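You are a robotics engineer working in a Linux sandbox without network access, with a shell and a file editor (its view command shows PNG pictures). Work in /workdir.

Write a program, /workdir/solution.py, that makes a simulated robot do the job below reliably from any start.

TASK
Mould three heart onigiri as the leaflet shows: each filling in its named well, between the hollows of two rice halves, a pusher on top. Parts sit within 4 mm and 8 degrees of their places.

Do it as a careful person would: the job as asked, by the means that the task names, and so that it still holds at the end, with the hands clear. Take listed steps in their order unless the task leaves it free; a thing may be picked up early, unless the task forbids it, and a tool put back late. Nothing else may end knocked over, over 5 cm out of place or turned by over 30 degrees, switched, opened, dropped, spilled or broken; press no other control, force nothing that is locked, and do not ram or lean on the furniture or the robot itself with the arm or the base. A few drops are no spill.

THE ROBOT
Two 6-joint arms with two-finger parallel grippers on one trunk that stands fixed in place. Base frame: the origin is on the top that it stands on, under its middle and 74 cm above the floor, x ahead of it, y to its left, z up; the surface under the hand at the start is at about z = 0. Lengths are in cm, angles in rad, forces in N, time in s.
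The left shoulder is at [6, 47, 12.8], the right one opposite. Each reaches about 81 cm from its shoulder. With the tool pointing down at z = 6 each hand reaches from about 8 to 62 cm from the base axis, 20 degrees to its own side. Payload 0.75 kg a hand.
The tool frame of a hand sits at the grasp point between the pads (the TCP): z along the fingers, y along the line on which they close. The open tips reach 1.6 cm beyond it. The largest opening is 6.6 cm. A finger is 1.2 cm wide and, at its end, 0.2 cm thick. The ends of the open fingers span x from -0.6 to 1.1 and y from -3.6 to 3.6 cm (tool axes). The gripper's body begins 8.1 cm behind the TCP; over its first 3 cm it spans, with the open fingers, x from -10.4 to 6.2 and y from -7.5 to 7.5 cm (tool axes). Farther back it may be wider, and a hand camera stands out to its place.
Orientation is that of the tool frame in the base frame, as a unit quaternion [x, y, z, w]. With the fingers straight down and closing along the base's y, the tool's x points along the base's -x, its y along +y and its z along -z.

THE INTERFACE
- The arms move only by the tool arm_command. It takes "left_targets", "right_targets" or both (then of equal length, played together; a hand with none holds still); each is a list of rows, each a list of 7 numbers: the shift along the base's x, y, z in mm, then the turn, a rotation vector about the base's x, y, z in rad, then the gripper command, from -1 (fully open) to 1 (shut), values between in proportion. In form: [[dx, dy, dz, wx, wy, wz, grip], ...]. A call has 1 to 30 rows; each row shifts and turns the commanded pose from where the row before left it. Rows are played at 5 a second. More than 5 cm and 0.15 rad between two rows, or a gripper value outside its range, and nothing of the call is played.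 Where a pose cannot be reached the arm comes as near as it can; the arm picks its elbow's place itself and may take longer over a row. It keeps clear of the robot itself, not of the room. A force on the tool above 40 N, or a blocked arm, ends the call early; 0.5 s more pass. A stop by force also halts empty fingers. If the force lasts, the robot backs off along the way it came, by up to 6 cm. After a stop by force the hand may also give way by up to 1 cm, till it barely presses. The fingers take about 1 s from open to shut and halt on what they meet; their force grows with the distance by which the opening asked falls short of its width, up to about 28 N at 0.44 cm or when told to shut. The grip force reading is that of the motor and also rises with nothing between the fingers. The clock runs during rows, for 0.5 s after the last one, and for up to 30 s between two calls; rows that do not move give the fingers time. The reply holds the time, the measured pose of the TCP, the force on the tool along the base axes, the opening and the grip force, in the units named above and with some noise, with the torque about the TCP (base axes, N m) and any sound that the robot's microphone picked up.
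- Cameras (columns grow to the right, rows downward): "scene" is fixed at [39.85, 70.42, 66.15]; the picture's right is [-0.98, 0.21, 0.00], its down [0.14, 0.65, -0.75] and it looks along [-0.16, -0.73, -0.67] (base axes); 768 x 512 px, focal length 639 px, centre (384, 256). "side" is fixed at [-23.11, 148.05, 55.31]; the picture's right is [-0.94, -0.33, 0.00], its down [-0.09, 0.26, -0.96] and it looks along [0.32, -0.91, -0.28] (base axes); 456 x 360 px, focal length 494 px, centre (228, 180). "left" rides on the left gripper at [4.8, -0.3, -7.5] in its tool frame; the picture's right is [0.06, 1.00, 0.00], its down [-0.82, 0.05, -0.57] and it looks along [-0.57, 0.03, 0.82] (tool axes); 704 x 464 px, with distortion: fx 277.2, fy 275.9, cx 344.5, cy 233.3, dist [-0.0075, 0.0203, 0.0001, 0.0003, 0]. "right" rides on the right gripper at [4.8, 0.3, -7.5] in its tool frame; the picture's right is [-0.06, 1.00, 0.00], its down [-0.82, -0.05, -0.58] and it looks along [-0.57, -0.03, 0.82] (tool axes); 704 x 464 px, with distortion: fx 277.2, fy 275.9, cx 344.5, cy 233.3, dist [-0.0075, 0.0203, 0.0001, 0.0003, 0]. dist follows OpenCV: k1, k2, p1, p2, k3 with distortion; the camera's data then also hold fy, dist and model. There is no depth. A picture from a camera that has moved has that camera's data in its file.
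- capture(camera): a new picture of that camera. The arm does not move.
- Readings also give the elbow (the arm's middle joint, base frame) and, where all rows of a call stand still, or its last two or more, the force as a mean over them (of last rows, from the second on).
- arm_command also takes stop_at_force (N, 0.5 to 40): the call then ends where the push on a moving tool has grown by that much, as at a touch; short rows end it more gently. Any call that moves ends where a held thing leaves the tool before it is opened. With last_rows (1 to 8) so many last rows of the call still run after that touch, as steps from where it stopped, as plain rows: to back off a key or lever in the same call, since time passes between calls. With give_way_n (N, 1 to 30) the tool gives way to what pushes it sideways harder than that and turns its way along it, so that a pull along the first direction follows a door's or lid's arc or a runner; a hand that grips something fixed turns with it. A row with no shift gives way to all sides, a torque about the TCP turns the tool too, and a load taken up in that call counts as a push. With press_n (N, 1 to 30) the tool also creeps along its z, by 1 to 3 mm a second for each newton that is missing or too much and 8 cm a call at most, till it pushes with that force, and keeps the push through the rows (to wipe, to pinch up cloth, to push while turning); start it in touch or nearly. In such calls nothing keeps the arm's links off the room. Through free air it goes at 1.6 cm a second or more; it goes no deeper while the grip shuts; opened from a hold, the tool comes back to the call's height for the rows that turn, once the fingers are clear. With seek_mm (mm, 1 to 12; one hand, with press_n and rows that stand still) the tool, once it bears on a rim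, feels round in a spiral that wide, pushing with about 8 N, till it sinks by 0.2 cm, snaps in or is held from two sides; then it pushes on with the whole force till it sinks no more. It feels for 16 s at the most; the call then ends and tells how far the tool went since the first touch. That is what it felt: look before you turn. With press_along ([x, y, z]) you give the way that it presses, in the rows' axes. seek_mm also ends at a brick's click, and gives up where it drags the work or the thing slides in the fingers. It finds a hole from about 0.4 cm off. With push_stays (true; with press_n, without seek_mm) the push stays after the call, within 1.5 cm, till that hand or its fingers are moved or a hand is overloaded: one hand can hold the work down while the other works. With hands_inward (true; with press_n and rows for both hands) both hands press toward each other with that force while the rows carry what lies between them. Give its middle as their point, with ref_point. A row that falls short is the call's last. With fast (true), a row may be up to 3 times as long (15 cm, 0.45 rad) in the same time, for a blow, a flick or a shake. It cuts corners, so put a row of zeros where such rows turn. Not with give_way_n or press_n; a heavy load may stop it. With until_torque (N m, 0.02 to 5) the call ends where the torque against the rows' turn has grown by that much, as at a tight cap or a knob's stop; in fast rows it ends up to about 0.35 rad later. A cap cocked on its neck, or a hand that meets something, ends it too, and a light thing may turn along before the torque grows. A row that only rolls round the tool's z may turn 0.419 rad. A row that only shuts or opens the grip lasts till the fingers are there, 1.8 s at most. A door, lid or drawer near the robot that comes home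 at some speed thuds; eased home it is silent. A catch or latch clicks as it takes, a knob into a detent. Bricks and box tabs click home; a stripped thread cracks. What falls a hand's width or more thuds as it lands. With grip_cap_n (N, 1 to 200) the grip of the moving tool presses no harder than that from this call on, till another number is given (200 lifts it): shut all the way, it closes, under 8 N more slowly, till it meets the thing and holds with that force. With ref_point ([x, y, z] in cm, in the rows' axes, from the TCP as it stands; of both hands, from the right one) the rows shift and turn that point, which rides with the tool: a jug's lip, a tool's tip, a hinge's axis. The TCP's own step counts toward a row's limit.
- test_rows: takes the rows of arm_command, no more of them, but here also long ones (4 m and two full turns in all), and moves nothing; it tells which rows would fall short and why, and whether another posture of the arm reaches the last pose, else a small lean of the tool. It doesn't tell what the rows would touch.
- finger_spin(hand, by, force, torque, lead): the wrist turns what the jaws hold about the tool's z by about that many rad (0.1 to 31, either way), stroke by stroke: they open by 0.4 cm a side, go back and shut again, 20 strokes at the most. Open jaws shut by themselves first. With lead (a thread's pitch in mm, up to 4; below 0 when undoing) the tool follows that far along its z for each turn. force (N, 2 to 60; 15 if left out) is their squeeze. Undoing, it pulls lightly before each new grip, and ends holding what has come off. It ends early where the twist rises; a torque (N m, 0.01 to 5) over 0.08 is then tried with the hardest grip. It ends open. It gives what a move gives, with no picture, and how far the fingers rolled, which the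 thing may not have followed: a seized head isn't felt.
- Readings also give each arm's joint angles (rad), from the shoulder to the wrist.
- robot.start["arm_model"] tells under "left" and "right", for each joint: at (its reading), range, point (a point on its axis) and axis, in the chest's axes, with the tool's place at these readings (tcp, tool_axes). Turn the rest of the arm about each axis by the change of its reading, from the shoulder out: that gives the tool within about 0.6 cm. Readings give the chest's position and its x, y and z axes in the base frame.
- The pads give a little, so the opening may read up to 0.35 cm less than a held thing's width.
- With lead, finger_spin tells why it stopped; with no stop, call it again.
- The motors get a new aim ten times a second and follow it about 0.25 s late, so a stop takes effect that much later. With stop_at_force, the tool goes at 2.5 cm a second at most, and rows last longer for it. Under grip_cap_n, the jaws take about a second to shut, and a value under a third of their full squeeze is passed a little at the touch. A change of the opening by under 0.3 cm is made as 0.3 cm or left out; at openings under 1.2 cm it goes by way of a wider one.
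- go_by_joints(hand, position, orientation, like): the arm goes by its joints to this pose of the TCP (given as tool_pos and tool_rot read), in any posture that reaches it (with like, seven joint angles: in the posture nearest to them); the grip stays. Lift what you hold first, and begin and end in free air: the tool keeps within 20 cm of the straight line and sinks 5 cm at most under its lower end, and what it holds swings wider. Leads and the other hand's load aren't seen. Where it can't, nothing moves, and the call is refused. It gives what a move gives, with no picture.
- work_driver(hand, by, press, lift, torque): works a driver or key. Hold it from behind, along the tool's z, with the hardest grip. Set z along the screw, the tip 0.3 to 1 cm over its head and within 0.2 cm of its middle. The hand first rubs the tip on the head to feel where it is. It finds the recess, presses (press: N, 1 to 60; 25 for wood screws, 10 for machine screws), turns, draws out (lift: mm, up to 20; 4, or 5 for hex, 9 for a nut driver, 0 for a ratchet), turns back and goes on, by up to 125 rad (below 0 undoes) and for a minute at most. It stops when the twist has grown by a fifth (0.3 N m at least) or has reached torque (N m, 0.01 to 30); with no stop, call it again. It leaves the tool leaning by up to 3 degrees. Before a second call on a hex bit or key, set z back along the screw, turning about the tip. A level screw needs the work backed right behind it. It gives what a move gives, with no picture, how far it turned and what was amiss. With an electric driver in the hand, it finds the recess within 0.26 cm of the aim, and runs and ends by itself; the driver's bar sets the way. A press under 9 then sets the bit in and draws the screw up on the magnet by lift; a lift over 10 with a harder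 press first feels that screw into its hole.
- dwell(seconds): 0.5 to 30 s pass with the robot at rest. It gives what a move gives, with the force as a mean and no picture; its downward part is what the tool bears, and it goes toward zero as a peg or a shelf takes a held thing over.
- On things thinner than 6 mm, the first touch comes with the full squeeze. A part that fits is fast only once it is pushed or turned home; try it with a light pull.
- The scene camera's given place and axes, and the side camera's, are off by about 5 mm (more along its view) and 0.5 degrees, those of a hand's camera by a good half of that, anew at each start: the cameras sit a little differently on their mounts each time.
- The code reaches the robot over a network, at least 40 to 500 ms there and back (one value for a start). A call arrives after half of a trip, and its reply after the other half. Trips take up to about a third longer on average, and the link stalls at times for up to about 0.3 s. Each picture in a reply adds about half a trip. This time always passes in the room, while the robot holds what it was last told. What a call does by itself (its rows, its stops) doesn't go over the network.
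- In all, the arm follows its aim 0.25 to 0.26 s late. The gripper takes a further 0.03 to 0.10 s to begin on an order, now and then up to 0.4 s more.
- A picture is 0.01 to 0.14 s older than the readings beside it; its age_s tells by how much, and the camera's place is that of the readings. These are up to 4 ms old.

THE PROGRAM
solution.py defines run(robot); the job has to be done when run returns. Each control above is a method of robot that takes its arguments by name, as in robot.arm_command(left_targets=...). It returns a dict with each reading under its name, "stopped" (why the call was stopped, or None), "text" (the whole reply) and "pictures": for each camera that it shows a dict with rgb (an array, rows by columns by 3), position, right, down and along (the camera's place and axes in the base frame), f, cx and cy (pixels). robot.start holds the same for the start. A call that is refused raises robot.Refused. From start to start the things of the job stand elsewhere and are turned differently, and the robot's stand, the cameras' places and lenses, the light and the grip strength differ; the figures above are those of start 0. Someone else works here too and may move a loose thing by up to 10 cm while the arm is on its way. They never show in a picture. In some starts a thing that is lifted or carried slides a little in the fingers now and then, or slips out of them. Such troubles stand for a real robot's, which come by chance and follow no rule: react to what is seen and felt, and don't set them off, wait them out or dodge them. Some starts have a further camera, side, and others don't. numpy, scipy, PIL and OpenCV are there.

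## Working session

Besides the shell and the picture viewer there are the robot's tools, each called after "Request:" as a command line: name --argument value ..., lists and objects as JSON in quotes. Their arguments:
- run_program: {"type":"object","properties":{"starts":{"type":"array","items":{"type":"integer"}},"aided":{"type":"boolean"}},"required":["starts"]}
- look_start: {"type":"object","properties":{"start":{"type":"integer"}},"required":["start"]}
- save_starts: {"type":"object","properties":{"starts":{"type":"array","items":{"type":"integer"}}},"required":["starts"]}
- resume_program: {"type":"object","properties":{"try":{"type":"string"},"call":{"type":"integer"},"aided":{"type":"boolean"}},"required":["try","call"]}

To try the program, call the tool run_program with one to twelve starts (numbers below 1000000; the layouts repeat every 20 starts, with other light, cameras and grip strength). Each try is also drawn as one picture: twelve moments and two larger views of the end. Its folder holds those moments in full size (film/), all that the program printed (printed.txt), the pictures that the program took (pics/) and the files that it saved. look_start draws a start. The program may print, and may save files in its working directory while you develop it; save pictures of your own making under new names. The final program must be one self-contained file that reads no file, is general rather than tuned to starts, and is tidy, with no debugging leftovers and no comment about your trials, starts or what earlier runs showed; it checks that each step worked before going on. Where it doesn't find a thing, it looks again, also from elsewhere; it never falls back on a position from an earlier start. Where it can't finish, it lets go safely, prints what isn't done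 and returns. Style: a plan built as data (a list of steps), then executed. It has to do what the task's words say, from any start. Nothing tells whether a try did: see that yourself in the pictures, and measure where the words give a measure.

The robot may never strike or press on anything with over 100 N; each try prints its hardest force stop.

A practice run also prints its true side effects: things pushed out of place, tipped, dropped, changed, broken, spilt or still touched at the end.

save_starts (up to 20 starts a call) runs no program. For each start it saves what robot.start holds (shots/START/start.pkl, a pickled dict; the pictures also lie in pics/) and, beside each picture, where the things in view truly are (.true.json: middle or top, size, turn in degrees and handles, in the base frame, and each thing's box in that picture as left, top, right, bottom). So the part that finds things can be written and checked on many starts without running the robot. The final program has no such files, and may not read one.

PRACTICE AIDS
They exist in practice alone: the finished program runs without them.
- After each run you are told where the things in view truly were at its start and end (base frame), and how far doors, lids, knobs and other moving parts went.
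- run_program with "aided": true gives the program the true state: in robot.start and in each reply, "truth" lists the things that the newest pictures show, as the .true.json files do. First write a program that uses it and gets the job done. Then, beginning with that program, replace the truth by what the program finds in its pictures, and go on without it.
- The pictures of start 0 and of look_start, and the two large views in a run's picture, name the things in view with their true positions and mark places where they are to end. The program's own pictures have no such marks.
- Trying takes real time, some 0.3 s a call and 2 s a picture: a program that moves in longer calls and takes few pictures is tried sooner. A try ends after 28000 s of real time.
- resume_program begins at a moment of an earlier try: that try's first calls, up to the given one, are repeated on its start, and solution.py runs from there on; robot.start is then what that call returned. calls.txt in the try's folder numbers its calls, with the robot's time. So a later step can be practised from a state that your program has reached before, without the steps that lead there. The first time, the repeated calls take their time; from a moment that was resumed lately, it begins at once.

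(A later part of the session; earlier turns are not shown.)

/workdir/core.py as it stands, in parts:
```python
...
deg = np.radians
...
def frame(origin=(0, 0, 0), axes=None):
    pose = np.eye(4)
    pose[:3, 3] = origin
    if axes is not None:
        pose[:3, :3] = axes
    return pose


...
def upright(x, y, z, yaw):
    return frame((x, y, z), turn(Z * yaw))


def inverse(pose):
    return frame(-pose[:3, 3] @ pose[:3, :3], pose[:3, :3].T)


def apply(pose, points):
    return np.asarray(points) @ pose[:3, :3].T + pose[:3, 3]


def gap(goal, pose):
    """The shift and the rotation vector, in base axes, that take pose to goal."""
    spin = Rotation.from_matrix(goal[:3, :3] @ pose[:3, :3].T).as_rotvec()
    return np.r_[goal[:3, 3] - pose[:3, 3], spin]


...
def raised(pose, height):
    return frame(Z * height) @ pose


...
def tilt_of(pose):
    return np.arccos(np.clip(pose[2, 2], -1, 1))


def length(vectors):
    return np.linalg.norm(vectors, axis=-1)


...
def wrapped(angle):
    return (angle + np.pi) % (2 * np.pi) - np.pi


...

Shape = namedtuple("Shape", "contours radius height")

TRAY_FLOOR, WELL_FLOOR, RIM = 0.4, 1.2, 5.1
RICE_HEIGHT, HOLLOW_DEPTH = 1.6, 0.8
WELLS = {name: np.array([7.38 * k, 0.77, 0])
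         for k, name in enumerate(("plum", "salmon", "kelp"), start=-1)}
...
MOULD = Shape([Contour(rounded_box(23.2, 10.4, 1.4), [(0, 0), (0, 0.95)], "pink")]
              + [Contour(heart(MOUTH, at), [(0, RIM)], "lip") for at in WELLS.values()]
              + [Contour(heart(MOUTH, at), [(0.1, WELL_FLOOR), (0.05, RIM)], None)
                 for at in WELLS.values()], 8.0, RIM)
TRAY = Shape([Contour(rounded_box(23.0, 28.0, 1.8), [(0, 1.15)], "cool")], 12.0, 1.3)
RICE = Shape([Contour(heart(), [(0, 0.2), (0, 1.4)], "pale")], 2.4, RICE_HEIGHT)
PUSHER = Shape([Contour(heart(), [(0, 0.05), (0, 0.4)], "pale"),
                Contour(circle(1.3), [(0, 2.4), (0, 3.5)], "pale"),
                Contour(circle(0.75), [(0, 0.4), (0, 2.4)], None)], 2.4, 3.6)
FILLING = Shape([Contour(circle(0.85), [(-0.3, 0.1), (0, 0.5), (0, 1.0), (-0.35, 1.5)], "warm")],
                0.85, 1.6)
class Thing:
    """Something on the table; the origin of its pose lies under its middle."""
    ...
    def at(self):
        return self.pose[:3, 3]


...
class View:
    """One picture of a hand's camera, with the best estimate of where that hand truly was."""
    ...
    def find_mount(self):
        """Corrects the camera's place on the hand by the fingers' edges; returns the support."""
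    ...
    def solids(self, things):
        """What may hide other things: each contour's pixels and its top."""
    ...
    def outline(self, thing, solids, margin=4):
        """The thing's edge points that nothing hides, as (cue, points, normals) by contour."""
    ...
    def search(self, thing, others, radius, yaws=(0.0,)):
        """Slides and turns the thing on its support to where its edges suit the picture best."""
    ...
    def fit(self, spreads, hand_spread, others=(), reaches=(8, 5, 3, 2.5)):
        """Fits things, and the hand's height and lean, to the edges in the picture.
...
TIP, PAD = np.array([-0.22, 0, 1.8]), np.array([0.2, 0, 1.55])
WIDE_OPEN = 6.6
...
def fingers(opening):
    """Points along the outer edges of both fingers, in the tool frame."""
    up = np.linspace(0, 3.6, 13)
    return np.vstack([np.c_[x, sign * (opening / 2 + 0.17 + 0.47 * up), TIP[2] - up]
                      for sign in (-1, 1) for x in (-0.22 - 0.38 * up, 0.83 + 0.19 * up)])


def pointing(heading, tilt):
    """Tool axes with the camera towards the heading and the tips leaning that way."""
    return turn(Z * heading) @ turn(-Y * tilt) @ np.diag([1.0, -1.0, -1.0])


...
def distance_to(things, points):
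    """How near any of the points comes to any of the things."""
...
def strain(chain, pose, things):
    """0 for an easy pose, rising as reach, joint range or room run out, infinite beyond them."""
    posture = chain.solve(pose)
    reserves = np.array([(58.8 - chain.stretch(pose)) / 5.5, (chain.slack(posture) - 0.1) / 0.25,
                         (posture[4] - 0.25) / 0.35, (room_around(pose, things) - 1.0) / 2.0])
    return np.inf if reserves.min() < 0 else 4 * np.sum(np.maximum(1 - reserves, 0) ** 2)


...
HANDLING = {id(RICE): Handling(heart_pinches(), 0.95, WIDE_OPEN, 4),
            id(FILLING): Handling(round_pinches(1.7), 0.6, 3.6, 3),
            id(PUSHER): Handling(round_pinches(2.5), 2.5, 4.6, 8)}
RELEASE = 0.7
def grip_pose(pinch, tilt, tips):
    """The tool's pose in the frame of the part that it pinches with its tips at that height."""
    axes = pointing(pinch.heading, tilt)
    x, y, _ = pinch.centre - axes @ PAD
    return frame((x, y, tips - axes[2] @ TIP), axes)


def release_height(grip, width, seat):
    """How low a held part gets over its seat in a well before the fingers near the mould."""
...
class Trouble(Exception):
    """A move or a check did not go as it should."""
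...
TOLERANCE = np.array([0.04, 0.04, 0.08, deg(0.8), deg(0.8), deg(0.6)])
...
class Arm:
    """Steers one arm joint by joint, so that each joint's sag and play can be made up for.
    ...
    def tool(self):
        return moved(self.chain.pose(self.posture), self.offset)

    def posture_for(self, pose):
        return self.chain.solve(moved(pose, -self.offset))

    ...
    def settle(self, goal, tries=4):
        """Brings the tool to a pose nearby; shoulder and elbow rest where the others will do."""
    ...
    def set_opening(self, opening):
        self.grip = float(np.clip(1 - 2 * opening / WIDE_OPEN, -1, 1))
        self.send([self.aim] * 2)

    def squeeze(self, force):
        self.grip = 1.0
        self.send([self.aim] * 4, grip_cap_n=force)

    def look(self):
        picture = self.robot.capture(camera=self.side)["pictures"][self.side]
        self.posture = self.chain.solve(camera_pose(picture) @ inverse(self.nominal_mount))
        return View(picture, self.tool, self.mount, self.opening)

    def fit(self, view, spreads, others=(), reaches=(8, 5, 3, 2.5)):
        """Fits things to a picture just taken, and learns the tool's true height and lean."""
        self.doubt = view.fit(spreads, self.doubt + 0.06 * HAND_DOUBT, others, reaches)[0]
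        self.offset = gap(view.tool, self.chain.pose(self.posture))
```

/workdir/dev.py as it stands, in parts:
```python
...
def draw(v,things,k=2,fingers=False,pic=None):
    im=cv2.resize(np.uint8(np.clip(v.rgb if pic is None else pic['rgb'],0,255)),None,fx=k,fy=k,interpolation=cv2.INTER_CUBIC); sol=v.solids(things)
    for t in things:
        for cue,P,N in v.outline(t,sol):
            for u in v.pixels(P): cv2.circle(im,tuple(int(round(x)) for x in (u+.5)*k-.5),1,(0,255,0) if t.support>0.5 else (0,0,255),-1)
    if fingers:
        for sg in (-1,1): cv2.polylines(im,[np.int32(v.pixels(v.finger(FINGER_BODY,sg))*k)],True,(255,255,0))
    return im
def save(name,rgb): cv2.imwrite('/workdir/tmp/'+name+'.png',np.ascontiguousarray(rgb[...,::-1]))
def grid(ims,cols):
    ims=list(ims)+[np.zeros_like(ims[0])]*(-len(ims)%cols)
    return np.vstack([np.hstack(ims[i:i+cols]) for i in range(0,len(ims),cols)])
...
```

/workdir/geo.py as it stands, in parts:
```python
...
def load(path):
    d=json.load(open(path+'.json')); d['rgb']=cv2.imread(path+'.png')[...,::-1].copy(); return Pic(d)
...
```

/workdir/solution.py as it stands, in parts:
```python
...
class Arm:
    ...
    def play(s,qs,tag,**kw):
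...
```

```bash
cd /workdir && cat > src/h_job.py <<'E'


# ---------------------------------------------------------------- the job

Step = namedtuple("Step", "part well side seat")
Grasp = namedtuple("Grasp", "part pinch pose release")

UPPER_SEAT = WELL_FLOOR + RICE_HEIGHT
PLAN = ([Step("lower half", well, "left", WELL_FLOOR) for well in WELLS]
        + [Step(well, well, "right", UPPER_SEAT - HOLLOW_DEPTH) for well in WELLS]
        + [Step("upper half", well, "left", UPPER_SEAT) for well in WELLS]
        + [Step("pusher", well, "right", UPPER_SEAT + RICE_HEIGHT) for well in WELLS])

ON_SUPPORT = np.array([1.0, 1.0, 0, 0, 0, 0.2])
IN_HAND = np.array([0.2, 0.2, 0.2, 0.06, 0.06, 0.06])
SEEN = 0.45


class Job:
    def __init__(self, robot):
        self.robot = robot
        self.arms = {side: Arm(robot, side) for side in ("left", "right")}
        self.mould, self.loose, self.seated = None, [], []
        self.held, self.in_hand = None, None

    def obstacles(self, but=None):
        for thing, local in self.seated:
            thing.pose = self.mould.pose @ local
        things = self.loose + [self.mould] + [thing for thing, _ in self.seated]
        return [thing for thing in things if thing not in (None, but, self.held)]

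    def travel(self, arm, goal, but=None):
        top = max([RIM] + [thing.at[2] + thing.shape.height for thing in self.obstacles()])
        below = TIP[2] if self.held is None else arm.tool[2, 3] - self.held.at[2]
        arm.travel(goal, top + below + 2.0, self.obstacles(but))

    def park(self, arm):
        self.travel(arm, frame((25, 42 * arm.outward, 18), pointing(np.pi, 0)))

    def well(self, step, height):
        return self.mould.pose @ frame(WELLS[step.well] + Z * height)

    def choose(self, step):
        """The part and the grip that are easiest both on the tray and at the well."""
        chain, best, least = self.arms[step.side].chain, None, np.inf
        parts = [thing for thing in self.loose if thing.name == step.part]
        handling, everything = HANDLING[id(parts[0].shape)], self.obstacles()
        for pinch in handling.pinches:
            for tilt in deg(np.arange(5, 41, 5)):
                pose = grip_pose(pinch, tilt, handling.tips)
                release = release_height(pose, pinch.width, step.seat)
                place = self.well(step, release) @ pose
                cost = pinch.cost + (tilt / 0.35) ** 2 + 3 * (release - step.seat) + max(
                    strain(chain, raised(place, up), everything) for up in (0, 5))
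                for part in parts if cost < least else ():
                    others, pick = self.obstacles(part), part.pose @ pose
                    beside = distance_to(others, apply(pick, fingers(handling.opening)))
                    total = cost + strain(chain, pick, others) + 10 * max(0.8 - beside, 0)
                    if total < least:
                        best, least = Grasp(part, pinch, pose, release), total
        return best

    def sight_part(self, arm, part, radius):
        view = arm.look()
        others = self.obstacles(part)
        before = part.at.copy()
        view.search(part, others, radius, deg([-12, -6, 0, 6, 12]) if radius > 1 else (0,))
        spreads = {part: ON_SUPPORT}
        for thing in self.loose:
            if thing is not part and length(thing.at - before) < 14:
                thing.pose = frame(part.at - before) @ thing.pose
                view.outline(thing, view.solids([part]))
                if thing.shown > 0.4:
                    view.search(thing, [part], 1.2, deg([-6, 0, 6]))
                    spreads[thing] = ON_SUPPORT
        arm.fit(view, spreads, [thing for thing in others if thing not in spreads])
        if part.support < SEEN:
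            raise Trouble(f"the {part} is not where it was")

    def sight_held(self, arm, view):
        self.held.pose = view.tool @ self.in_hand
        view.fit({self.held: IN_HAND}, np.zeros(6))
        self.in_hand = inverse(view.tool) @ self.held.pose

    def sight_mould(self, arm, radius):
        view = arm.look()
        if self.held:
            self.sight_held(arm, view)
        others = self.obstacles(self.mould) + [self.held] * bool(self.held)
        if radius:
            view.search(self.mould, others, radius, deg([-6, -3, 0, 3, 6]))
            arm.fit(view, {self.mould: ON_SUPPORT}, others, (16, 10, 6))
            if self.held:
                self.held.pose = view.tool @ self.in_hand
        arm.fit(view, {self.mould: ON_SUPPORT}, others)
        if self.held:
            self.held.pose = view.tool @ self.in_hand
        if self.mould.support < SEEN:
            raise Trouble("the mould is not where it was")

    def pick(self, arm, grasp):
        part, handling = grasp.part, HANDLING[id(grasp.part.shape)]
        arm.set_opening(handling.opening)
        self.travel(arm, raised(part.pose @ grasp.pose, 7), part)
        self.sight_part(arm, part, 3.0)
        arm.settle(raised(part.pose @ grasp.pose, 2.2), 2)
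        self.sight_part(arm, part, 0.8)
        arm.settle(raised(part.pose @ grasp.pose, 0.6), 2)
        arm.settle(part.pose @ grasp.pose)
        self.sight_part(arm, part, 0.3)
        arm.settle(part.pose @ grasp.pose)
        arm.squeeze(handling.force)
        self.sight_part(arm, part, 0.3)
        self.held, self.in_hand = part, inverse(arm.tool) @ part.pose
        self.loose.remove(part)
        arm.settle(raised(arm.tool, 2.5), 1)
        self.sight_held(arm, arm.look())

    def place(self, arm, step, grasp):
        def goal(up):
            return self.well(step, grasp.release + up) @ inverse(self.in_hand)

        mouth = RIM - grasp.release
        self.travel(arm, goal(mouth + 5))
        self.sight_mould(arm, 3.0)
        arm.settle(goal(mouth + 2), 2)
        self.sight_mould(arm, 0)
        for _ in range(3):
            arm.settle(goal(mouth + 0.5))
            self.sight_mould(arm, 0)
            if abs(gap(goal(mouth + 0.5), arm.tool) / TOLERANCE).max() < 2:
                break
        arm.settle(goal(mouth / 2), 2)
        arm.settle(goal(0))
        self.sight_mould(arm, 0)
        arm.set_opening(arm.opening + RELEASE)
        self.seated.append((self.held, frame(WELLS[step.well] + Z * step.seat)))
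        self.held = None
        arm.look()
        arm.settle(raised(arm.tool, 4), 1)
        arm.set_opening(WIDE_OPEN)
        self.sight_mould(arm, 0)

    def calibrate(self, arm):
        view = View(self.robot.start["pictures"][arm.side], arm.tool, arm.mount, arm.opening)
        support = view.find_mount()
        arm.mount = view.mount

    def carry_out(self, plan):
        for arm in self.arms.values():
            self.calibrate(arm)
        self.survey()
        working = None
        for step in plan:
            arm = self.arms[step.side]
            if arm is not working:
                self.park(self.arms["left" if step.side == "right" else "right"])
                working = arm
            grasp = self.choose(step)
            self.pick(arm, grasp)
            self.place(arm, step, grasp)
        self.park(working)
E
cat > src/z_debug.py <<'E'


# ================================================================ DEBUG
import pickle, time, traceback, copy, sys
np.set_printoptions(precision=2, suppress=True, linewidth=200)
LOG = []
STATE = {}
def shape_of(n): return MOULD if 'mould' in n else TRAY if 'tray' in n else RICE if 'rice' in n else PUSHER if 'pusher' in n else FILLING if 'filling' in n else None
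class Spy:
    def __init__(s, robot):
        s.robot = robot; s.start = robot.start; s.Refused = robot.Refused; s.n = 0; s.t = 0; s.truth = robot.start.get('truth')
    def __getattr__(s, name):
        def call(**kw):
            r = getattr(s.robot, name)(**kw); s.n += 1
            s.t = r.get('time_s', s.t)
            if r.get('truth'): s.truth = r['truth']
            f = sys._getframe(1); where = []
            while f and len(where) < 6: where.append(f'{f.f_code.co_name}'); f = f.f_back
            e = dict(n=s.n, call=name, kw=kw, where=where, t=s.t, r={k: v for k, v in r.items() if k != 'pictures'})
            if name == 'capture': e['pic'] = {k: v for k, v in r['pictures'][kw['camera']].items() if k != 'rgb'}
            if r.get('stopped'): print('STOP', s.n, r['text'][:600])
            LOG.append(e); return r
        return call
def snap(job):
    ths = job.loose + [t for t in (job.mould, job.held) if t] + [t for t, _ in job.seated]
    return [dict(name=t.name, pose=t.pose.copy(), support=t.support, shown=t.shown, held=t is job.held) for t in ths]
def wrap(cls, name, after):
    old = getattr(cls, name)
    def new(self, *a, **k):
        r = None
        try:
            r = old(self, *a, **k); return r
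        finally: after(self, r, *a, **k)
    setattr(cls, name, new)
def after_follow(arm, r, postures):
    LOG[-1].update(target=np.array(postures[-1]), posture=arm.posture.copy(), aim=arm.aim.copy(), sag=arm.sag.copy(), play=arm.play.copy(), way=arm.way.copy(), side=arm.side,
                   miss=gap(arm.chain.pose(arm.posture), arm.chain.pose(postures[-1])))
wrap(Arm, 'follow', after_follow)
def after_settle(arm, r, goal, *a): LOG[-1].setdefault('settled', gap(arm.tool, goal))
wrap(Arm, 'settle', after_settle)
def after_sight(job, r, arm, *a, **k):
    e = [e for e in LOG if e['call'] == 'capture'][-1]
    e.update(things=snap(job), tool=arm.tool, mount=arm.mount, opening=arm.opening, offset=arm.offset.copy(), doubt=arm.doubt.copy(), side=arm.side, in_hand=job.in_hand)
for nm in [n for n in dir(Job) if n.startswith('sight')]: wrap(Job, nm, after_sight)
def after_choose(job, g, step):
    if g: print(job.robot.n, 't=%.0f' % job.robot.t, step.part, step.well, 'from', g.part.at[:2], 'heading %.0f tilt %.0f release %.2f' % (np.degrees(g.pinch.heading), 180 - np.degrees(tilt_of(g.pose)), g.release))
    LOG.append(dict(call='choose', n=job.robot.n, step=tuple(step), grasp=None if g is None else dict(pose=g.pose, release=g.release, heading=g.pinch.heading, part=g.part.pose.copy())))
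wrap(Job, 'choose', after_choose)
def after_place(job, r, arm, step, *a):
    T = job.robot.truth
    if not job.robot.start.get('truth'): return
    m = [t for t in T if 'mould' in t['name']]
    if m:
        M = upright(*m[0]['centre'][:2], 0, deg(m[0]['yaw']))
        for t in T:
            p = apply(inverse(M), t['centre']) - WELLS[step.well]
            if length(p[:2]) < 3 and shape_of(t['name']) not in (MOULD, None): print('    ', t['name'], p, 'yaw', round(np.degrees(wrapped(deg(t['yaw'] - m[0]['yaw'])))), 'tilt', t['tilt'], t['foot_top_z'])
wrap(Job, 'place', after_place)
def true_survey(job, *a):
    job.loose = []
    for t in job.robot.truth:
        s = shape_of(t['name'])
        if s in (None, TRAY): continue
        flip = t['tilt'] > 90
        name = 'mould' if s is MOULD else 'pusher' if s is PUSHER else t['name'].split()[0] if s is FILLING else 'upper half' if flip else 'lower half'
        T = Thing(name, s, upright(*t['centre'][:2], t['foot_top_z'][0], deg(t['yaw'] - 180 * flip)))
        if s is MOULD: job.mould = T
        else: job.loose.append(T)
E
cat > build.sh <<'E'
#!/bin/bash
# build.sh [tail-file]: core.py = sources; with a tail file also solution.py = sources + debug + tail
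cd /workdir; cat src/[a-y]_*.py > core.py
if [ -n "$1" ]; then cat core.py src/z_debug.py "$1" > solution.py; fi
E
cat > tmp/t1.py <<'E'
Job.survey = true_survey
def run(robot):
    t0 = time.time()
    try: Job(Spy(robot)).carry_out(PLAN[:6])
    except Exception: traceback.print_exc(file=sys.stdout)
    pickle.dump(LOG, open('log.pkl', 'wb')); print('real', time.time() - t0)
E
sed -i 's/^Shape = namedtuple("Shape", "contours radius height")/Shape = namedtuple("Shape", "contours radius height")/' src/b_shapes.py
./build.sh tmp/t1.py
cat > tmp/fake.py <<'E'
# dry run of planning without the simulator
import sys; sys.path.insert(0,'/workdir')
import solution as S, numpy as np, pickle, json, time
class Fake:
    Refused=RuntimeError
    def __init__(s,k):
        s.start=pickle.load(open(f'/workdir/shots/{k}/start.pkl','rb')); s.start['truth']=json.load(open(f'/workdir/shots/{k}/pics/000_scene.true.json'))['things']
for k in map(int,sys.argv[1:]):
    job=S.Job(S.Spy(Fake(k))); S.true_survey(job); rows=[0]
    def follow(arm,postures): arm.posture=np.array(postures[-1]); rows.append(len(postures))
    S.Arm.follow=follow; working=None
    for step in S.PLAN:
        t=time.time(); arm=job.arms[step.side]
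        if arm is not working: job.park(job.arms['left' if step.side=='right' else 'right']); working=arm
        g=job.choose(step)
        job.travel(arm,S.raised(g.part.pose@g.pose,7),g.part); arm.posture=arm.posture_for(S.raised(g.part.pose@g.pose,2.5)); job.held=g.part; job.loose.remove(g.part); g.part.pose=S.raised(g.part.pose,2.5)
        job.travel(arm,job.well(step,S.RIM+5)@g.pose); arm.posture=arm.posture_for(job.well(step,g.release+4)@g.pose)
        job.seated.append((job.held,S.frame(S.WELLS[step.well]+S.Z*step.seat))); job.held=None
        print('      rows',rows[-2:],arm.posture,'%.1f s'%(time.time()-t))
    job.park(arm)
E
python tmp/fake.py 0 16
```

```text
0 t=0 lower half plum from [25.5 20.7] heading -133 tilt 5 release 4.35
      rows [8, 8] [1.07 0.47 1.29 0.06 1.45 0.66] 0.8 s
0 t=0 lower half salmon from [33.8 20.1] heading -47 tilt 15 release 4.35
      rows [11, 10] [1.03 0.61 1.07 0.23 1.32 2.08] 0.6 s
0 t=0 lower half kelp from [42.1 19.5] heading 47 tilt 25 release 4.35
      rows [14, 60] [ 1.24  0.75  0.86 -0.34  1.24 -2.23] 0.8 s
0 t=0 plum plum from [ 35.4 -22.7] heading 165 tilt 15 release 3.82
      rows [18, 12] [1.13 0.57 1.18 0.14 1.17 2.57] 1.3 s
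0 t=0 salmon salmon from [ 42.4 -22.7] heading 90 tilt 5 release 3.83
      rows [41, 10] [ 1.11  0.5   1.27 -0.06  1.3  -2.36] 0.9 s
0 t=0 kelp kelp from [ 28.4 -22.7] heading 270 tilt 10 release 3.60
      rows [31, 8] [0.92 0.51 1.27 0.09 1.51 0.56] 0.9 s
0 t=0 upper half plum from [26.2 30.3] heading -133 tilt 5 release 4.35
      rows [10, 11] [1.07 0.47 1.29 0.06 1.45 0.66] 0.7 s
0 t=0 upper half salmon from [42.8 29. ] heading 47 tilt 15 release 4.35
      rows [25, 51] [ 1.19  0.53  1.22 -0.2   1.22 -2.3 ] 0.6 s
0 t=0 upper half kelp from [34.5 29.6] heading 47 tilt 25 release 4.35
      rows [51, 63] [ 1.24  0.75  0.86 -0.34  1.24 -2.23] 0.8 s
0 t=0 pusher plum from [ 27.1 -32.5] heading 165 tilt 15 release 4.40
      rows [19, 14] [1.13 0.56 1.12 0.14 1.24 2.58] 1.4 s
0 t=0 pusher salmon from [ 35.4 -32.5] heading 165 tilt 5 release 4.40
      rows [13, 13] [1.06 0.48 1.23 0.05 1.36 2.54] 0.9 s
0 t=0 pusher kelp from [ 43.7 -32.5] heading 0 tilt 5 release 4.40
      rows [28, 12] [ 1.    0.42  1.32 -0.07  1.45 -0.91] 0.9 s
0 t=0 lower half plum from [27.1 14.7] heading 47 tilt 10 release 4.35
      rows [38, 8] [ 1.02  0.56  1.16 -0.09  1.27 -2.64] 0.8 s
0 t=0 lower half salmon from [35.4 14.7] heading 0 tilt 25 release 4.35
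      rows [50, 10] [0.98 0.66 1.04 0.18 1.04 2.7 ] 0.7 s
0 t=0 lower half kelp from [43.7 14.7] heading 0 tilt 35 release 4.35Traceback (most recent call last):
  File "/workdir/tmp/fake.py", line 17, in <module>
    job.travel(arm,job.well(step,S.RIM+5)@g.pose); arm.posture=arm.posture_for(job.well(step,g.release+4)@g.pose)
    ~~~~~~~~~~^^^^^^^^^^^^^^^^^^^^^^^^^^^^^^^^^^^
  File "/workdir/solution.py", line 784, in travel
    arm.travel(goal, top + below + 2.0, self.obstacles(but))
    ~~~~~~~~~~^^^^^^^^^^^^^^^^^^^^^^^^^^^^^^^^^^^^^^^^^^^^^^
  File "/workdir/solution.py", line 730, in travel
    raise Trouble(f"the {self.side} arm has no free way")
solution.Trouble: the left arm has no free way
```

Request:
run_program --starts '[0,3,8]' --aided true

```text
start 0: the program ran to its end; ended at 57 s after 51 calls; force stops 0; side effects: none; picture: runs/005_start0/film.png
truly, at the start (base frame, cm): triple heart mould middle [28.9, -2.5, 2.6], turned -70.0 degrees; rice heart half middle [25.5, 20.7, 1.2], turned -90.0 degrees; rice heart half middle [26.2, 30.3, 1.2], turned 81.0 degrees; plum filling middle [35.4, -22.7, 1.2], turned -90.0 degrees; heart pusher middle [27.1, -32.5, 2.2], turned -96.0 degrees; rice heart half middle [33.8, 20.1, 1.2], turned -99.0 degrees; rice heart half middle [34.5, 29.6, 1.2], turned 88.0 degrees; salmon filling middle [42.4, -22.7, 1.2], turned -90.0 degrees; heart pusher middle [35.4, -32.5, 2.2], turned -87.0 degrees; rice heart half middle [42.1, 19.5, 1.2], turned -92.0 degrees; rice heart half middle [42.8, 29.0, 1.2], turned 90.0 degrees; kelp filling middle [28.4, -22.7, 1.2], turned -90.0 degrees; heart pusher middle [43.7, -32.5, 2.2], turned -83.0 degrees; teal filling tray middle [35.4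, -28.5, 0.7], turned -90.0 degrees; black rice tray middle [34.2, 24.9, 0.7], turned -94.0 degrees; onigiri leaflet middle [60.6, -1.5, 13.3], turned -91.0 degrees
truly, at the end (base frame, cm): triple heart mould middle [28.9, -2.5, 2.6], turned -70.0 degrees; rice heart half middle [27.2, 4.8, 1.8], turned -73.0 degrees; rice heart half middle [26.2, 30.3, 1.2], turned 81.0 degrees; plum filling middle [35.4, -22.7, 1.2], turned -90.0 degrees; heart pusher middle [27.1, -32.5, 2.2], turned -96.0 degrees; rice heart half middle [33.8, 20.1, 1.2], turned -99.0 degrees; rice heart half middle [34.5, 29.6, 1.2], turned 88.0 degrees; salmon filling middle [42.4, -22.7, 1.2], turned -90.0 degrees; heart pusher middle [35.4, -32.5, 2.2], turned -87.0 degrees; rice heart half middle [42.1, 19.5, 1.2], turned -92.0 degrees; rice heart half middle [42.8, 29.0, 1.2], turned 90.0 degrees; kelp filling middle [28.4, -22.7, 1.2], turned -90.0 degrees; heart pusher middle [43.7, -32.5, 2.2], turned -83.0 degrees; black rice tray middle [34.2, 24.9, 0.7], turned -94.0 degrees; teal filling tray middle [35.4, -28.5, 0.7], turned -90.0 degrees; napkin middle [31.1, 45.6, 2.3], its own corners [[32.0, 44.0, 0.1], [40.3, 47.2, 0.2], [25.2, 47.5, 5.3], [21.7, 49.9, 0.1]], 15% lying open
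1 t=3 lower half plum from [25.5 20.7] heading -133 tilt 5 release 4.35
     rice heart half [-0.06  0.13  1.8 ] yaw -3 tilt 0 [1.0, 2.6]
45 t=49 lower half salmon from [33.85 19.6 ] heading -47 tilt 20 release 4.35
Traceback (most recent call last):
  File "solution.py", line 983, in run
    try: Job(Spy(robot)).carry_out(PLAN[:6])
         ~~~~~~~~~~~~~~~~~~~~~~~~~^^^^^^^^^^
  File "solution.py", line 909, in carry_out
    self.pick(arm, grasp)
    ~~~~~~~~~^^^^^^^^^^^^
  File "solution.py", line 856, in pick
    self.sight_part(arm, part, 0.8)
    ~~~~~~~~~~~~~~~^^^^^^^^^^^^^^^^
  File "solution.py", line 943, in new
    r = old(self, *a, **k); return r
  File "solution.py", line 827, in sight_part
    raise Trouble(f"the {part} is not where it was")
<run_path>.Trouble: the lower half is not where it was
real 132.12084865570068

start 3: the program ran to its end; ended at 7 s after 4 calls; force stops 0; side effects: none; picture: runs/005_start3/film.png
truly, at the start (base frame, cm): triple heart mould middle [31.9, -1.7, 2.6], turned -88.0 degrees; rice heart half middle [24.7, 20.0, 1.2], turned -90.0 degrees; rice heart half middle [25.4, 29.6, 1.2], turned 81.0 degrees; plum filling middle [35.4, -22.7, 1.2], turned -90.0 degrees; heart pusher middle [27.1, -32.5, 2.2], turned -96.0 degrees; rice heart half middle [33.0, 19.4, 1.2], turned -99.0 degrees; rice heart half middle [33.6, 29.0, 1.2], turned 88.0 degrees; salmon filling middle [42.4, -22.7, 1.2], turned -90.0 degrees; heart pusher middle [34.7, -30.3, 2.2], turned 138.0 degrees; rice heart half middle [41.3, 18.9, 1.2], turned -92.0 degrees; rice heart half middle [41.9, 28.5, 1.2], turned 90.0 degrees; kelp filling middle [28.4, -22.7, 1.2], turned -90.0 degrees; heart pusher middle [43.7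, -32.5, 2.2], turned -83.0 degrees; black rice tray middle [33.4, 24.2, 0.7], turned -94.0 degrees; teal filling tray middle [35.4, -28.5, 0.7], turned -90.0 degrees; onigiri leaflet middle [60.2, -1.4, 13.3], turned -90.0 degrees
truly, at the end (base frame, cm): triple heart mould middle [31.9, -1.7, 2.6], turned -88.0 degrees; rice heart half middle [24.7, 20.0, 1.2], turned -90.0 degrees; rice heart half middle [25.4, 29.6, 1.2], turned 81.0 degrees; plum filling middle [35.4, -22.7, 1.2], turned -90.0 degrees; heart pusher middle [27.1, -32.5, 2.2], turned -96.0 degrees; rice heart half middle [33.0, 19.4, 1.2], turned -99.0 degrees; rice heart half middle [33.6, 29.0, 1.2], turned 88.0 degrees; salmon filling middle [42.4, -22.7, 1.2], turned -90.0 degrees; heart pusher middle [34.7, -30.3, 2.2], turned 138.0 degrees; rice heart half middle [41.3, 18.9, 1.2], turned -92.0 degrees; rice heart half middle [41.9, 28.5, 1.2], turned 90.0 degrees; kelp filling middle [28.4, -22.7, 1.2], turned -90.0 degrees; heart pusher middle [43.7, -32.5, 2.2], turned -83.0 degrees; black rice tray middle [33.4, 24.2, 0.7], turned -94.0 degrees; teal filling tray middle [35.4, -28.5, 0.7], turned -90.0 degrees; napkin middle [31.2, 45.6, 2.3], its own corners [[32.0, 44.0, 0.1], [40.3, 47.2, 0.2], [25.2, 47.5, 5.3], [21.7, 49.9, 0.1]], 15% lying open
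1 t=4 lower half plum from [24.7 20. ] heading -47 tilt 5 release 4.35
Traceback (most recent call last):
  File "solution.py", line 983, in run
    try: Job(Spy(robot)).carry_out(PLAN[:6])
         ~~~~~~~~~~~~~~~~~~~~~~~~~^^^^^^^^^^
  File "solution.py", line 909, in carry_out
    self.pick(arm, grasp)
    ~~~~~~~~~^^^^^^^^^^^^
  File "solution.py", line 854, in pick
    self.sight_part(arm, part, 3.0)
    ~~~~~~~~~~~~~~~^^^^^^^^^^^^^^^^
  File "solution.py", line 943, in new
    r = old(self, *a, **k); return r
  File "solution.py", line 827, in sight_part
    raise Trouble(f"the {part} is not where it was")
<run_path>.Trouble: the lower half is not where it was
real 13.639499187469482

start 8: the program ran to its end; ended at 227 s after 175 calls; force stops 0; side effects: hm plum is still touched; picture: runs/005_start8/film.png
truly, at the start (base frame, cm): triple heart mould middle [31.2, -3.5, 2.6], turned 170.0 degrees; rice heart half middle [25.9, 20.5, 1.2], turned -89.0 degrees; rice heart half middle [26.3, 30.1, 1.2], turned 82.0 degrees; plum filling middle [34.6, -24.4, 1.2], turned -89.0 degrees; heart pusher middle [26.4, -34.3, 2.2], turned -95.0 degrees; rice heart half middle [34.2, 20.1, 1.2], turned -98.0 degrees; rice heart half middle [34.6, 29.7, 1.2], turned 89.0 degrees; salmon filling middle [41.6, -24.3, 1.2], turned -89.0 degrees; heart pusher middle [34.7, -34.2, 2.2], turned -86.0 degrees; rice heart half middle [42.4, 19.7, 1.2], turned -91.0 degrees; rice heart half middle [42.9, 29.3, 1.2], turned 91.0 degrees; kelp filling middle [27.6, -24.5, 1.2], turned -89.0 degrees; heart pusher middle [43.0, -34.1, 2.2], turned -82.0 degrees; black rice tray middle [34.4, 24.9, 0.7], turned -93.0 degrees; teal filling tray middle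 [34.7, -30.2, 0.7], turned -89.0 degrees; onigiri leaflet middle [61.1, -3.6, 13.3], turned -90.0 degrees
truly, at the end (base frame, cm): triple heart mould middle [31.3, -3.8, 2.6], turned 169.0 degrees; rice heart half middle [38.4, -5.8, 1.8], turned 169.0 degrees; rice heart half middle [26.3, 30.1, 1.2], turned 82.0 degrees; plum filling middle [38.3, -6.4, 10.4], turned 173.0 degrees; heart pusher middle [26.4, -34.2, 2.2], turned -96.0 degrees; rice heart half middle [31.1, -4.7, 1.8], turned 169.0 degrees; rice heart half middle [34.6, 29.7, 1.2], turned 89.0 degrees; salmon filling middle [41.7, -24.3, 1.2], turned -90.0 degrees; heart pusher middle [34.7, -34.1, 2.2], turned -87.0 degrees; rice heart half middle [23.9, -3.1, 1.8], turned 171.0 degrees; rice heart half middle [42.9, 29.3, 1.2], turned 91.0 degrees; kelp filling middle [27.7, -24.4, 1.2], turned -90.0 degrees; heart pusher middle [43.0, -34.0, 2.2], turned -83.0 degrees; napkin middle [31.2, 45.6, 2.3], its own corners [[32.0, 44.0, 0.1], [40.3, 47.2, 0.2], [25.2, 47.5, 5.3], [21.7, 49.9, 0.1]], 15% lying open; onigiri leaflet middle [61.1, -3.6, 13.3], turned -90.0 degrees; teal filling tray middle [34.8, -30.1, 0.7], turned -90.0 degrees
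1 t=4 lower half plum from [25.9 20.5] heading 180 tilt 30 release 4.35
     rice heart half [ 0.01 -0.06  1.8 ] yaw 0 tilt 0 [1.0, 2.6]
54 t=68 lower half salmon from [34.77 19.81] heading 180 tilt 25 release 4.35
     rice heart half [0.02 0.15 1.8 ] yaw 0 tilt 0 [1.0, 2.6]
104 t=130 lower half kelp from [43.01 19.38] heading 133 tilt 25 release 4.35
     rice heart half [ 0.02 -0.05  1.8 ] yaw 2 tilt 0 [1.0, 2.6]
155 t=200 plum plum from [ 34.6 -24.4] heading 270 tilt 20 release 3.14
     rice heart half [ 0.03 -0.16  1.8 ] yaw 0 tilt 0 [1.0, 2.6]
     plum filling [ 0.01  0.45 10.4 ] yaw 4 tilt 17 [9.4, 11.5]
Traceback (most recent call last):
  File "solution.py", line 983, in run
    try: Job(Spy(robot)).carry_out(PLAN[:6])
         ~~~~~~~~~~~~~~~~~~~~~~~~~^^^^^^^^^^
  File "solution.py", line 910, in carry_out
    self.place(arm, step, grasp)
    ~~~~~~~~~~^^^^^^^^^^^^^^^^^^
  File "solution.py", line 943, in new
    r = old(self, *a, **k); return r
  File "solution.py", line 874, in place
    self.sight_mould(arm, 3.0)
    ~~~~~~~~~~~~~~~~^^^^^^^^^^
  File "solution.py", line 943, in new
    r = old(self, *a, **k); return r
  File "solution.py", line 848, in sight_mould
    raise Trouble("the mould is not where it was")
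<run_path>.Trouble: the mould is not where it was
real 549.218633890152
```

```bash
cd /workdir && ls runs/005_start8/pics | head -50 | tr '\n' ' '; cat >> dev.py <<'E'
import glob,os
SHAPES={'mould':MOULD,'pusher':PUSHER,'lower half':RICE,'upper half':RICE,'plum':FILLING,'salmon':FILLING,'kelp':FILLING}
def loadrun(name):
    L=pickle.load(open(f'/workdir/runs/{name}/log.pkl','rb')); caps=[e for e in L if e['call']=='capture']
    files=[f for f in sorted(glob.glob(f'/workdir/runs/{name}/pics/*.png')) if not os.path.basename(f).startswith('000')]
    for e,f in zip(caps,files): e['file']=f
    return L,caps
def picof(e):
    p=dict(e['pic']); p['rgb']=cv2.imread(e['file'])[...,::-1].copy(); return p
def viewof(e): return View(picof(e),e['tool'],e['mount'],e['opening'])
def thingsof(e):
    out=[]
    for d in e['things']:
        t=Thing(d['name'],SHAPES[d['name']],d['pose'].copy()); t.support=d['support']; t.held=d['held']; out.append(t)
    return out
def label(im,s): cv2.putText(im,s,(4,16),0,.5,(255,255,0),1,cv2.LINE_AA); return im
def showcaps(name,idx,cols=2,k=1,out='v',crop=None):
    L,caps=loadrun(name); ims=[]
    for i in idx:
        e=caps[i]
        im=draw(viewof(e),thingsof(e),k,True,picof(e)) if 'things' in e else cv2.resize(picof(e)['rgb'],None,fx=k,fy=k)
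        if crop: im=np.ascontiguousarray(im[int(crop[0]*k):int(crop[1]*k),int(crop[2]*k):int(crop[3]*k)])
        ims.append(label(im,f"{name} {i} n={e['n']} "+' '.join(e['where'][1:4])))
    save(out,grid(ims,cols)); return ims
E
python - <<'E'
from dev import *
ims=showcaps('005_start3',[0])+showcaps('005_start0',[-2,-1])+showcaps('005_start8',[-1,-2,-3])
save('v',grid(ims,2))
for nm in ('005_start3','005_start0','005_start8'):
    L,caps=loadrun(nm)
    for e in caps[-3:]:
        if 'things' in e: print(nm,e['n'],e['offset'],e['doubt'],e['mount'][:3,3],[(t['name'],round(t['support'],2)) for t in e['things'] if t['support']>0])
E
```

```text
000_left.json 000_left.png 000_right.json 000_right.png 000_scene.json 000_scene.png 000_side.json 000_side.png 005_left.json 005_left.png 008_left.json 008_left.png 017_left.json 017_left.png 024_left.json 024_left.png 026_left.json 026_left.png 029_left.json 029_left.png 032_left.json 032_left.png 038_left.json 038_left.png 044_left.json 044_left.png 050_left.json 050_left.png 058_left.json 058_left.png 061_left.json 061_left.png 064_left.json 064_left.png 069_left.json 069_left.png 072_left.json 072_left.png 081_left.json 081_left.png 088_left.json 088_left.png 090_left.json 090_left.png 093_left.json 093_left.png 096_left.json 096_left.png 101_left.json 101_left.png 005_start3 4 [0. 0. 0. 0. 0. 0.] [0.   0.   0.85 0.07 0.07 0.  ] [ 4.49 -0.38 -7.12] []
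005_start0 45 [ 0.    0.    0.01  0.03 -0.01  0.  ] [0.   0.   0.03 0.   0.   0.  ] [ 5.01 -0.14 -8.02] [('upper half', np.float64(0.8)), ('lower half', np.float64(0.97)), ('upper half', np.float64(0.94)), ('mould', np.float64(0.93)), ('lower half', np.float64(0.96))]
005_start0 48 [ 0.    0.    0.42  0.04  0.01 -0.  ] [0.   0.   0.09 0.01 0.01 0.  ] [ 5.01 -0.14 -8.02] [('upper half', np.float64(1.0)), ('lower half', np.float64(1.0)), ('upper half', np.float64(0.94)), ('lower half', np.float64(1.0)), ('upper half', np.float64(1.0)), ('mould', np.float64(0.93)), ('lower half', np.float64(0.96))]
005_start0 51 [ 0.    0.    0.42  0.04  0.01 -0.  ] [0.   0.   0.34 0.03 0.03 0.  ] [ 5.01 -0.14 -8.02] [('upper half', np.float64(0.94)), ('mould', np.float64(0.93)), ('lower half', np.float64(0.96))]
005_start8 171 [0.   0.   0.4  0.07 0.12 0.  ] [0.   0.   0.12 0.04 0.02 0.  ] [ 4.85  0.59 -7.51] [('upper half', np.float64(1.0)), ('plum', np.float64(0.8)), ('pusher', np.float64(0.95)), ('upper half', np.float64(0.84)), ('salmon', np.float64(0.83)), ('upper half', np.float64(0.75)), ('kelp', np.float64(0.78)), ('mould', np.float64(0.75)), ('lower half', np.float64(0.92)), ('lower half', np.float64(0.91)), ('lower half', np.float64(0.92))]
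005_start8 173 [0.   0.   0.4  0.07 0.12 0.  ] [0.   0.   0.19 0.05 0.03 0.  ] [ 4.85  0.59 -7.51] [('upper half', np.float64(1.0)), ('pusher', np.float64(0.95)), ('upper half', np.float64(0.84)), ('salmon', np.float64(0.83)), ('upper half', np.float64(0.75)), ('kelp', np.float64(0.78)), ('mould', np.float64(0.75)), ('plum', np.float64(0.72)), ('lower half', np.float64(0.92)), ('lower half', np.float64(0.91)), ('lower half', np.float64(0.92))]
005_start8 175 [ 0.    0.    0.79  0.02  0.1  -0.  ] [0.   0.   0.06 0.01 0.   0.  ] [ 4.85  0.59 -7.51] [('upper half', np.float64(1.0)), ('pusher', np.float64(0.95)), ('upper half', np.float64(0.84)), ('salmon', np.float64(0.83)), ('upper half', np.float64(0.75)), ('kelp', np.float64(0.78)), ('mould', np.float64(0.23)), ('plum', np.float64(0.79)), ('lower half', np.float64(0.92)), ('lower half', np.float64(0.91)), ('lower half', np.float64(0.92))]
```

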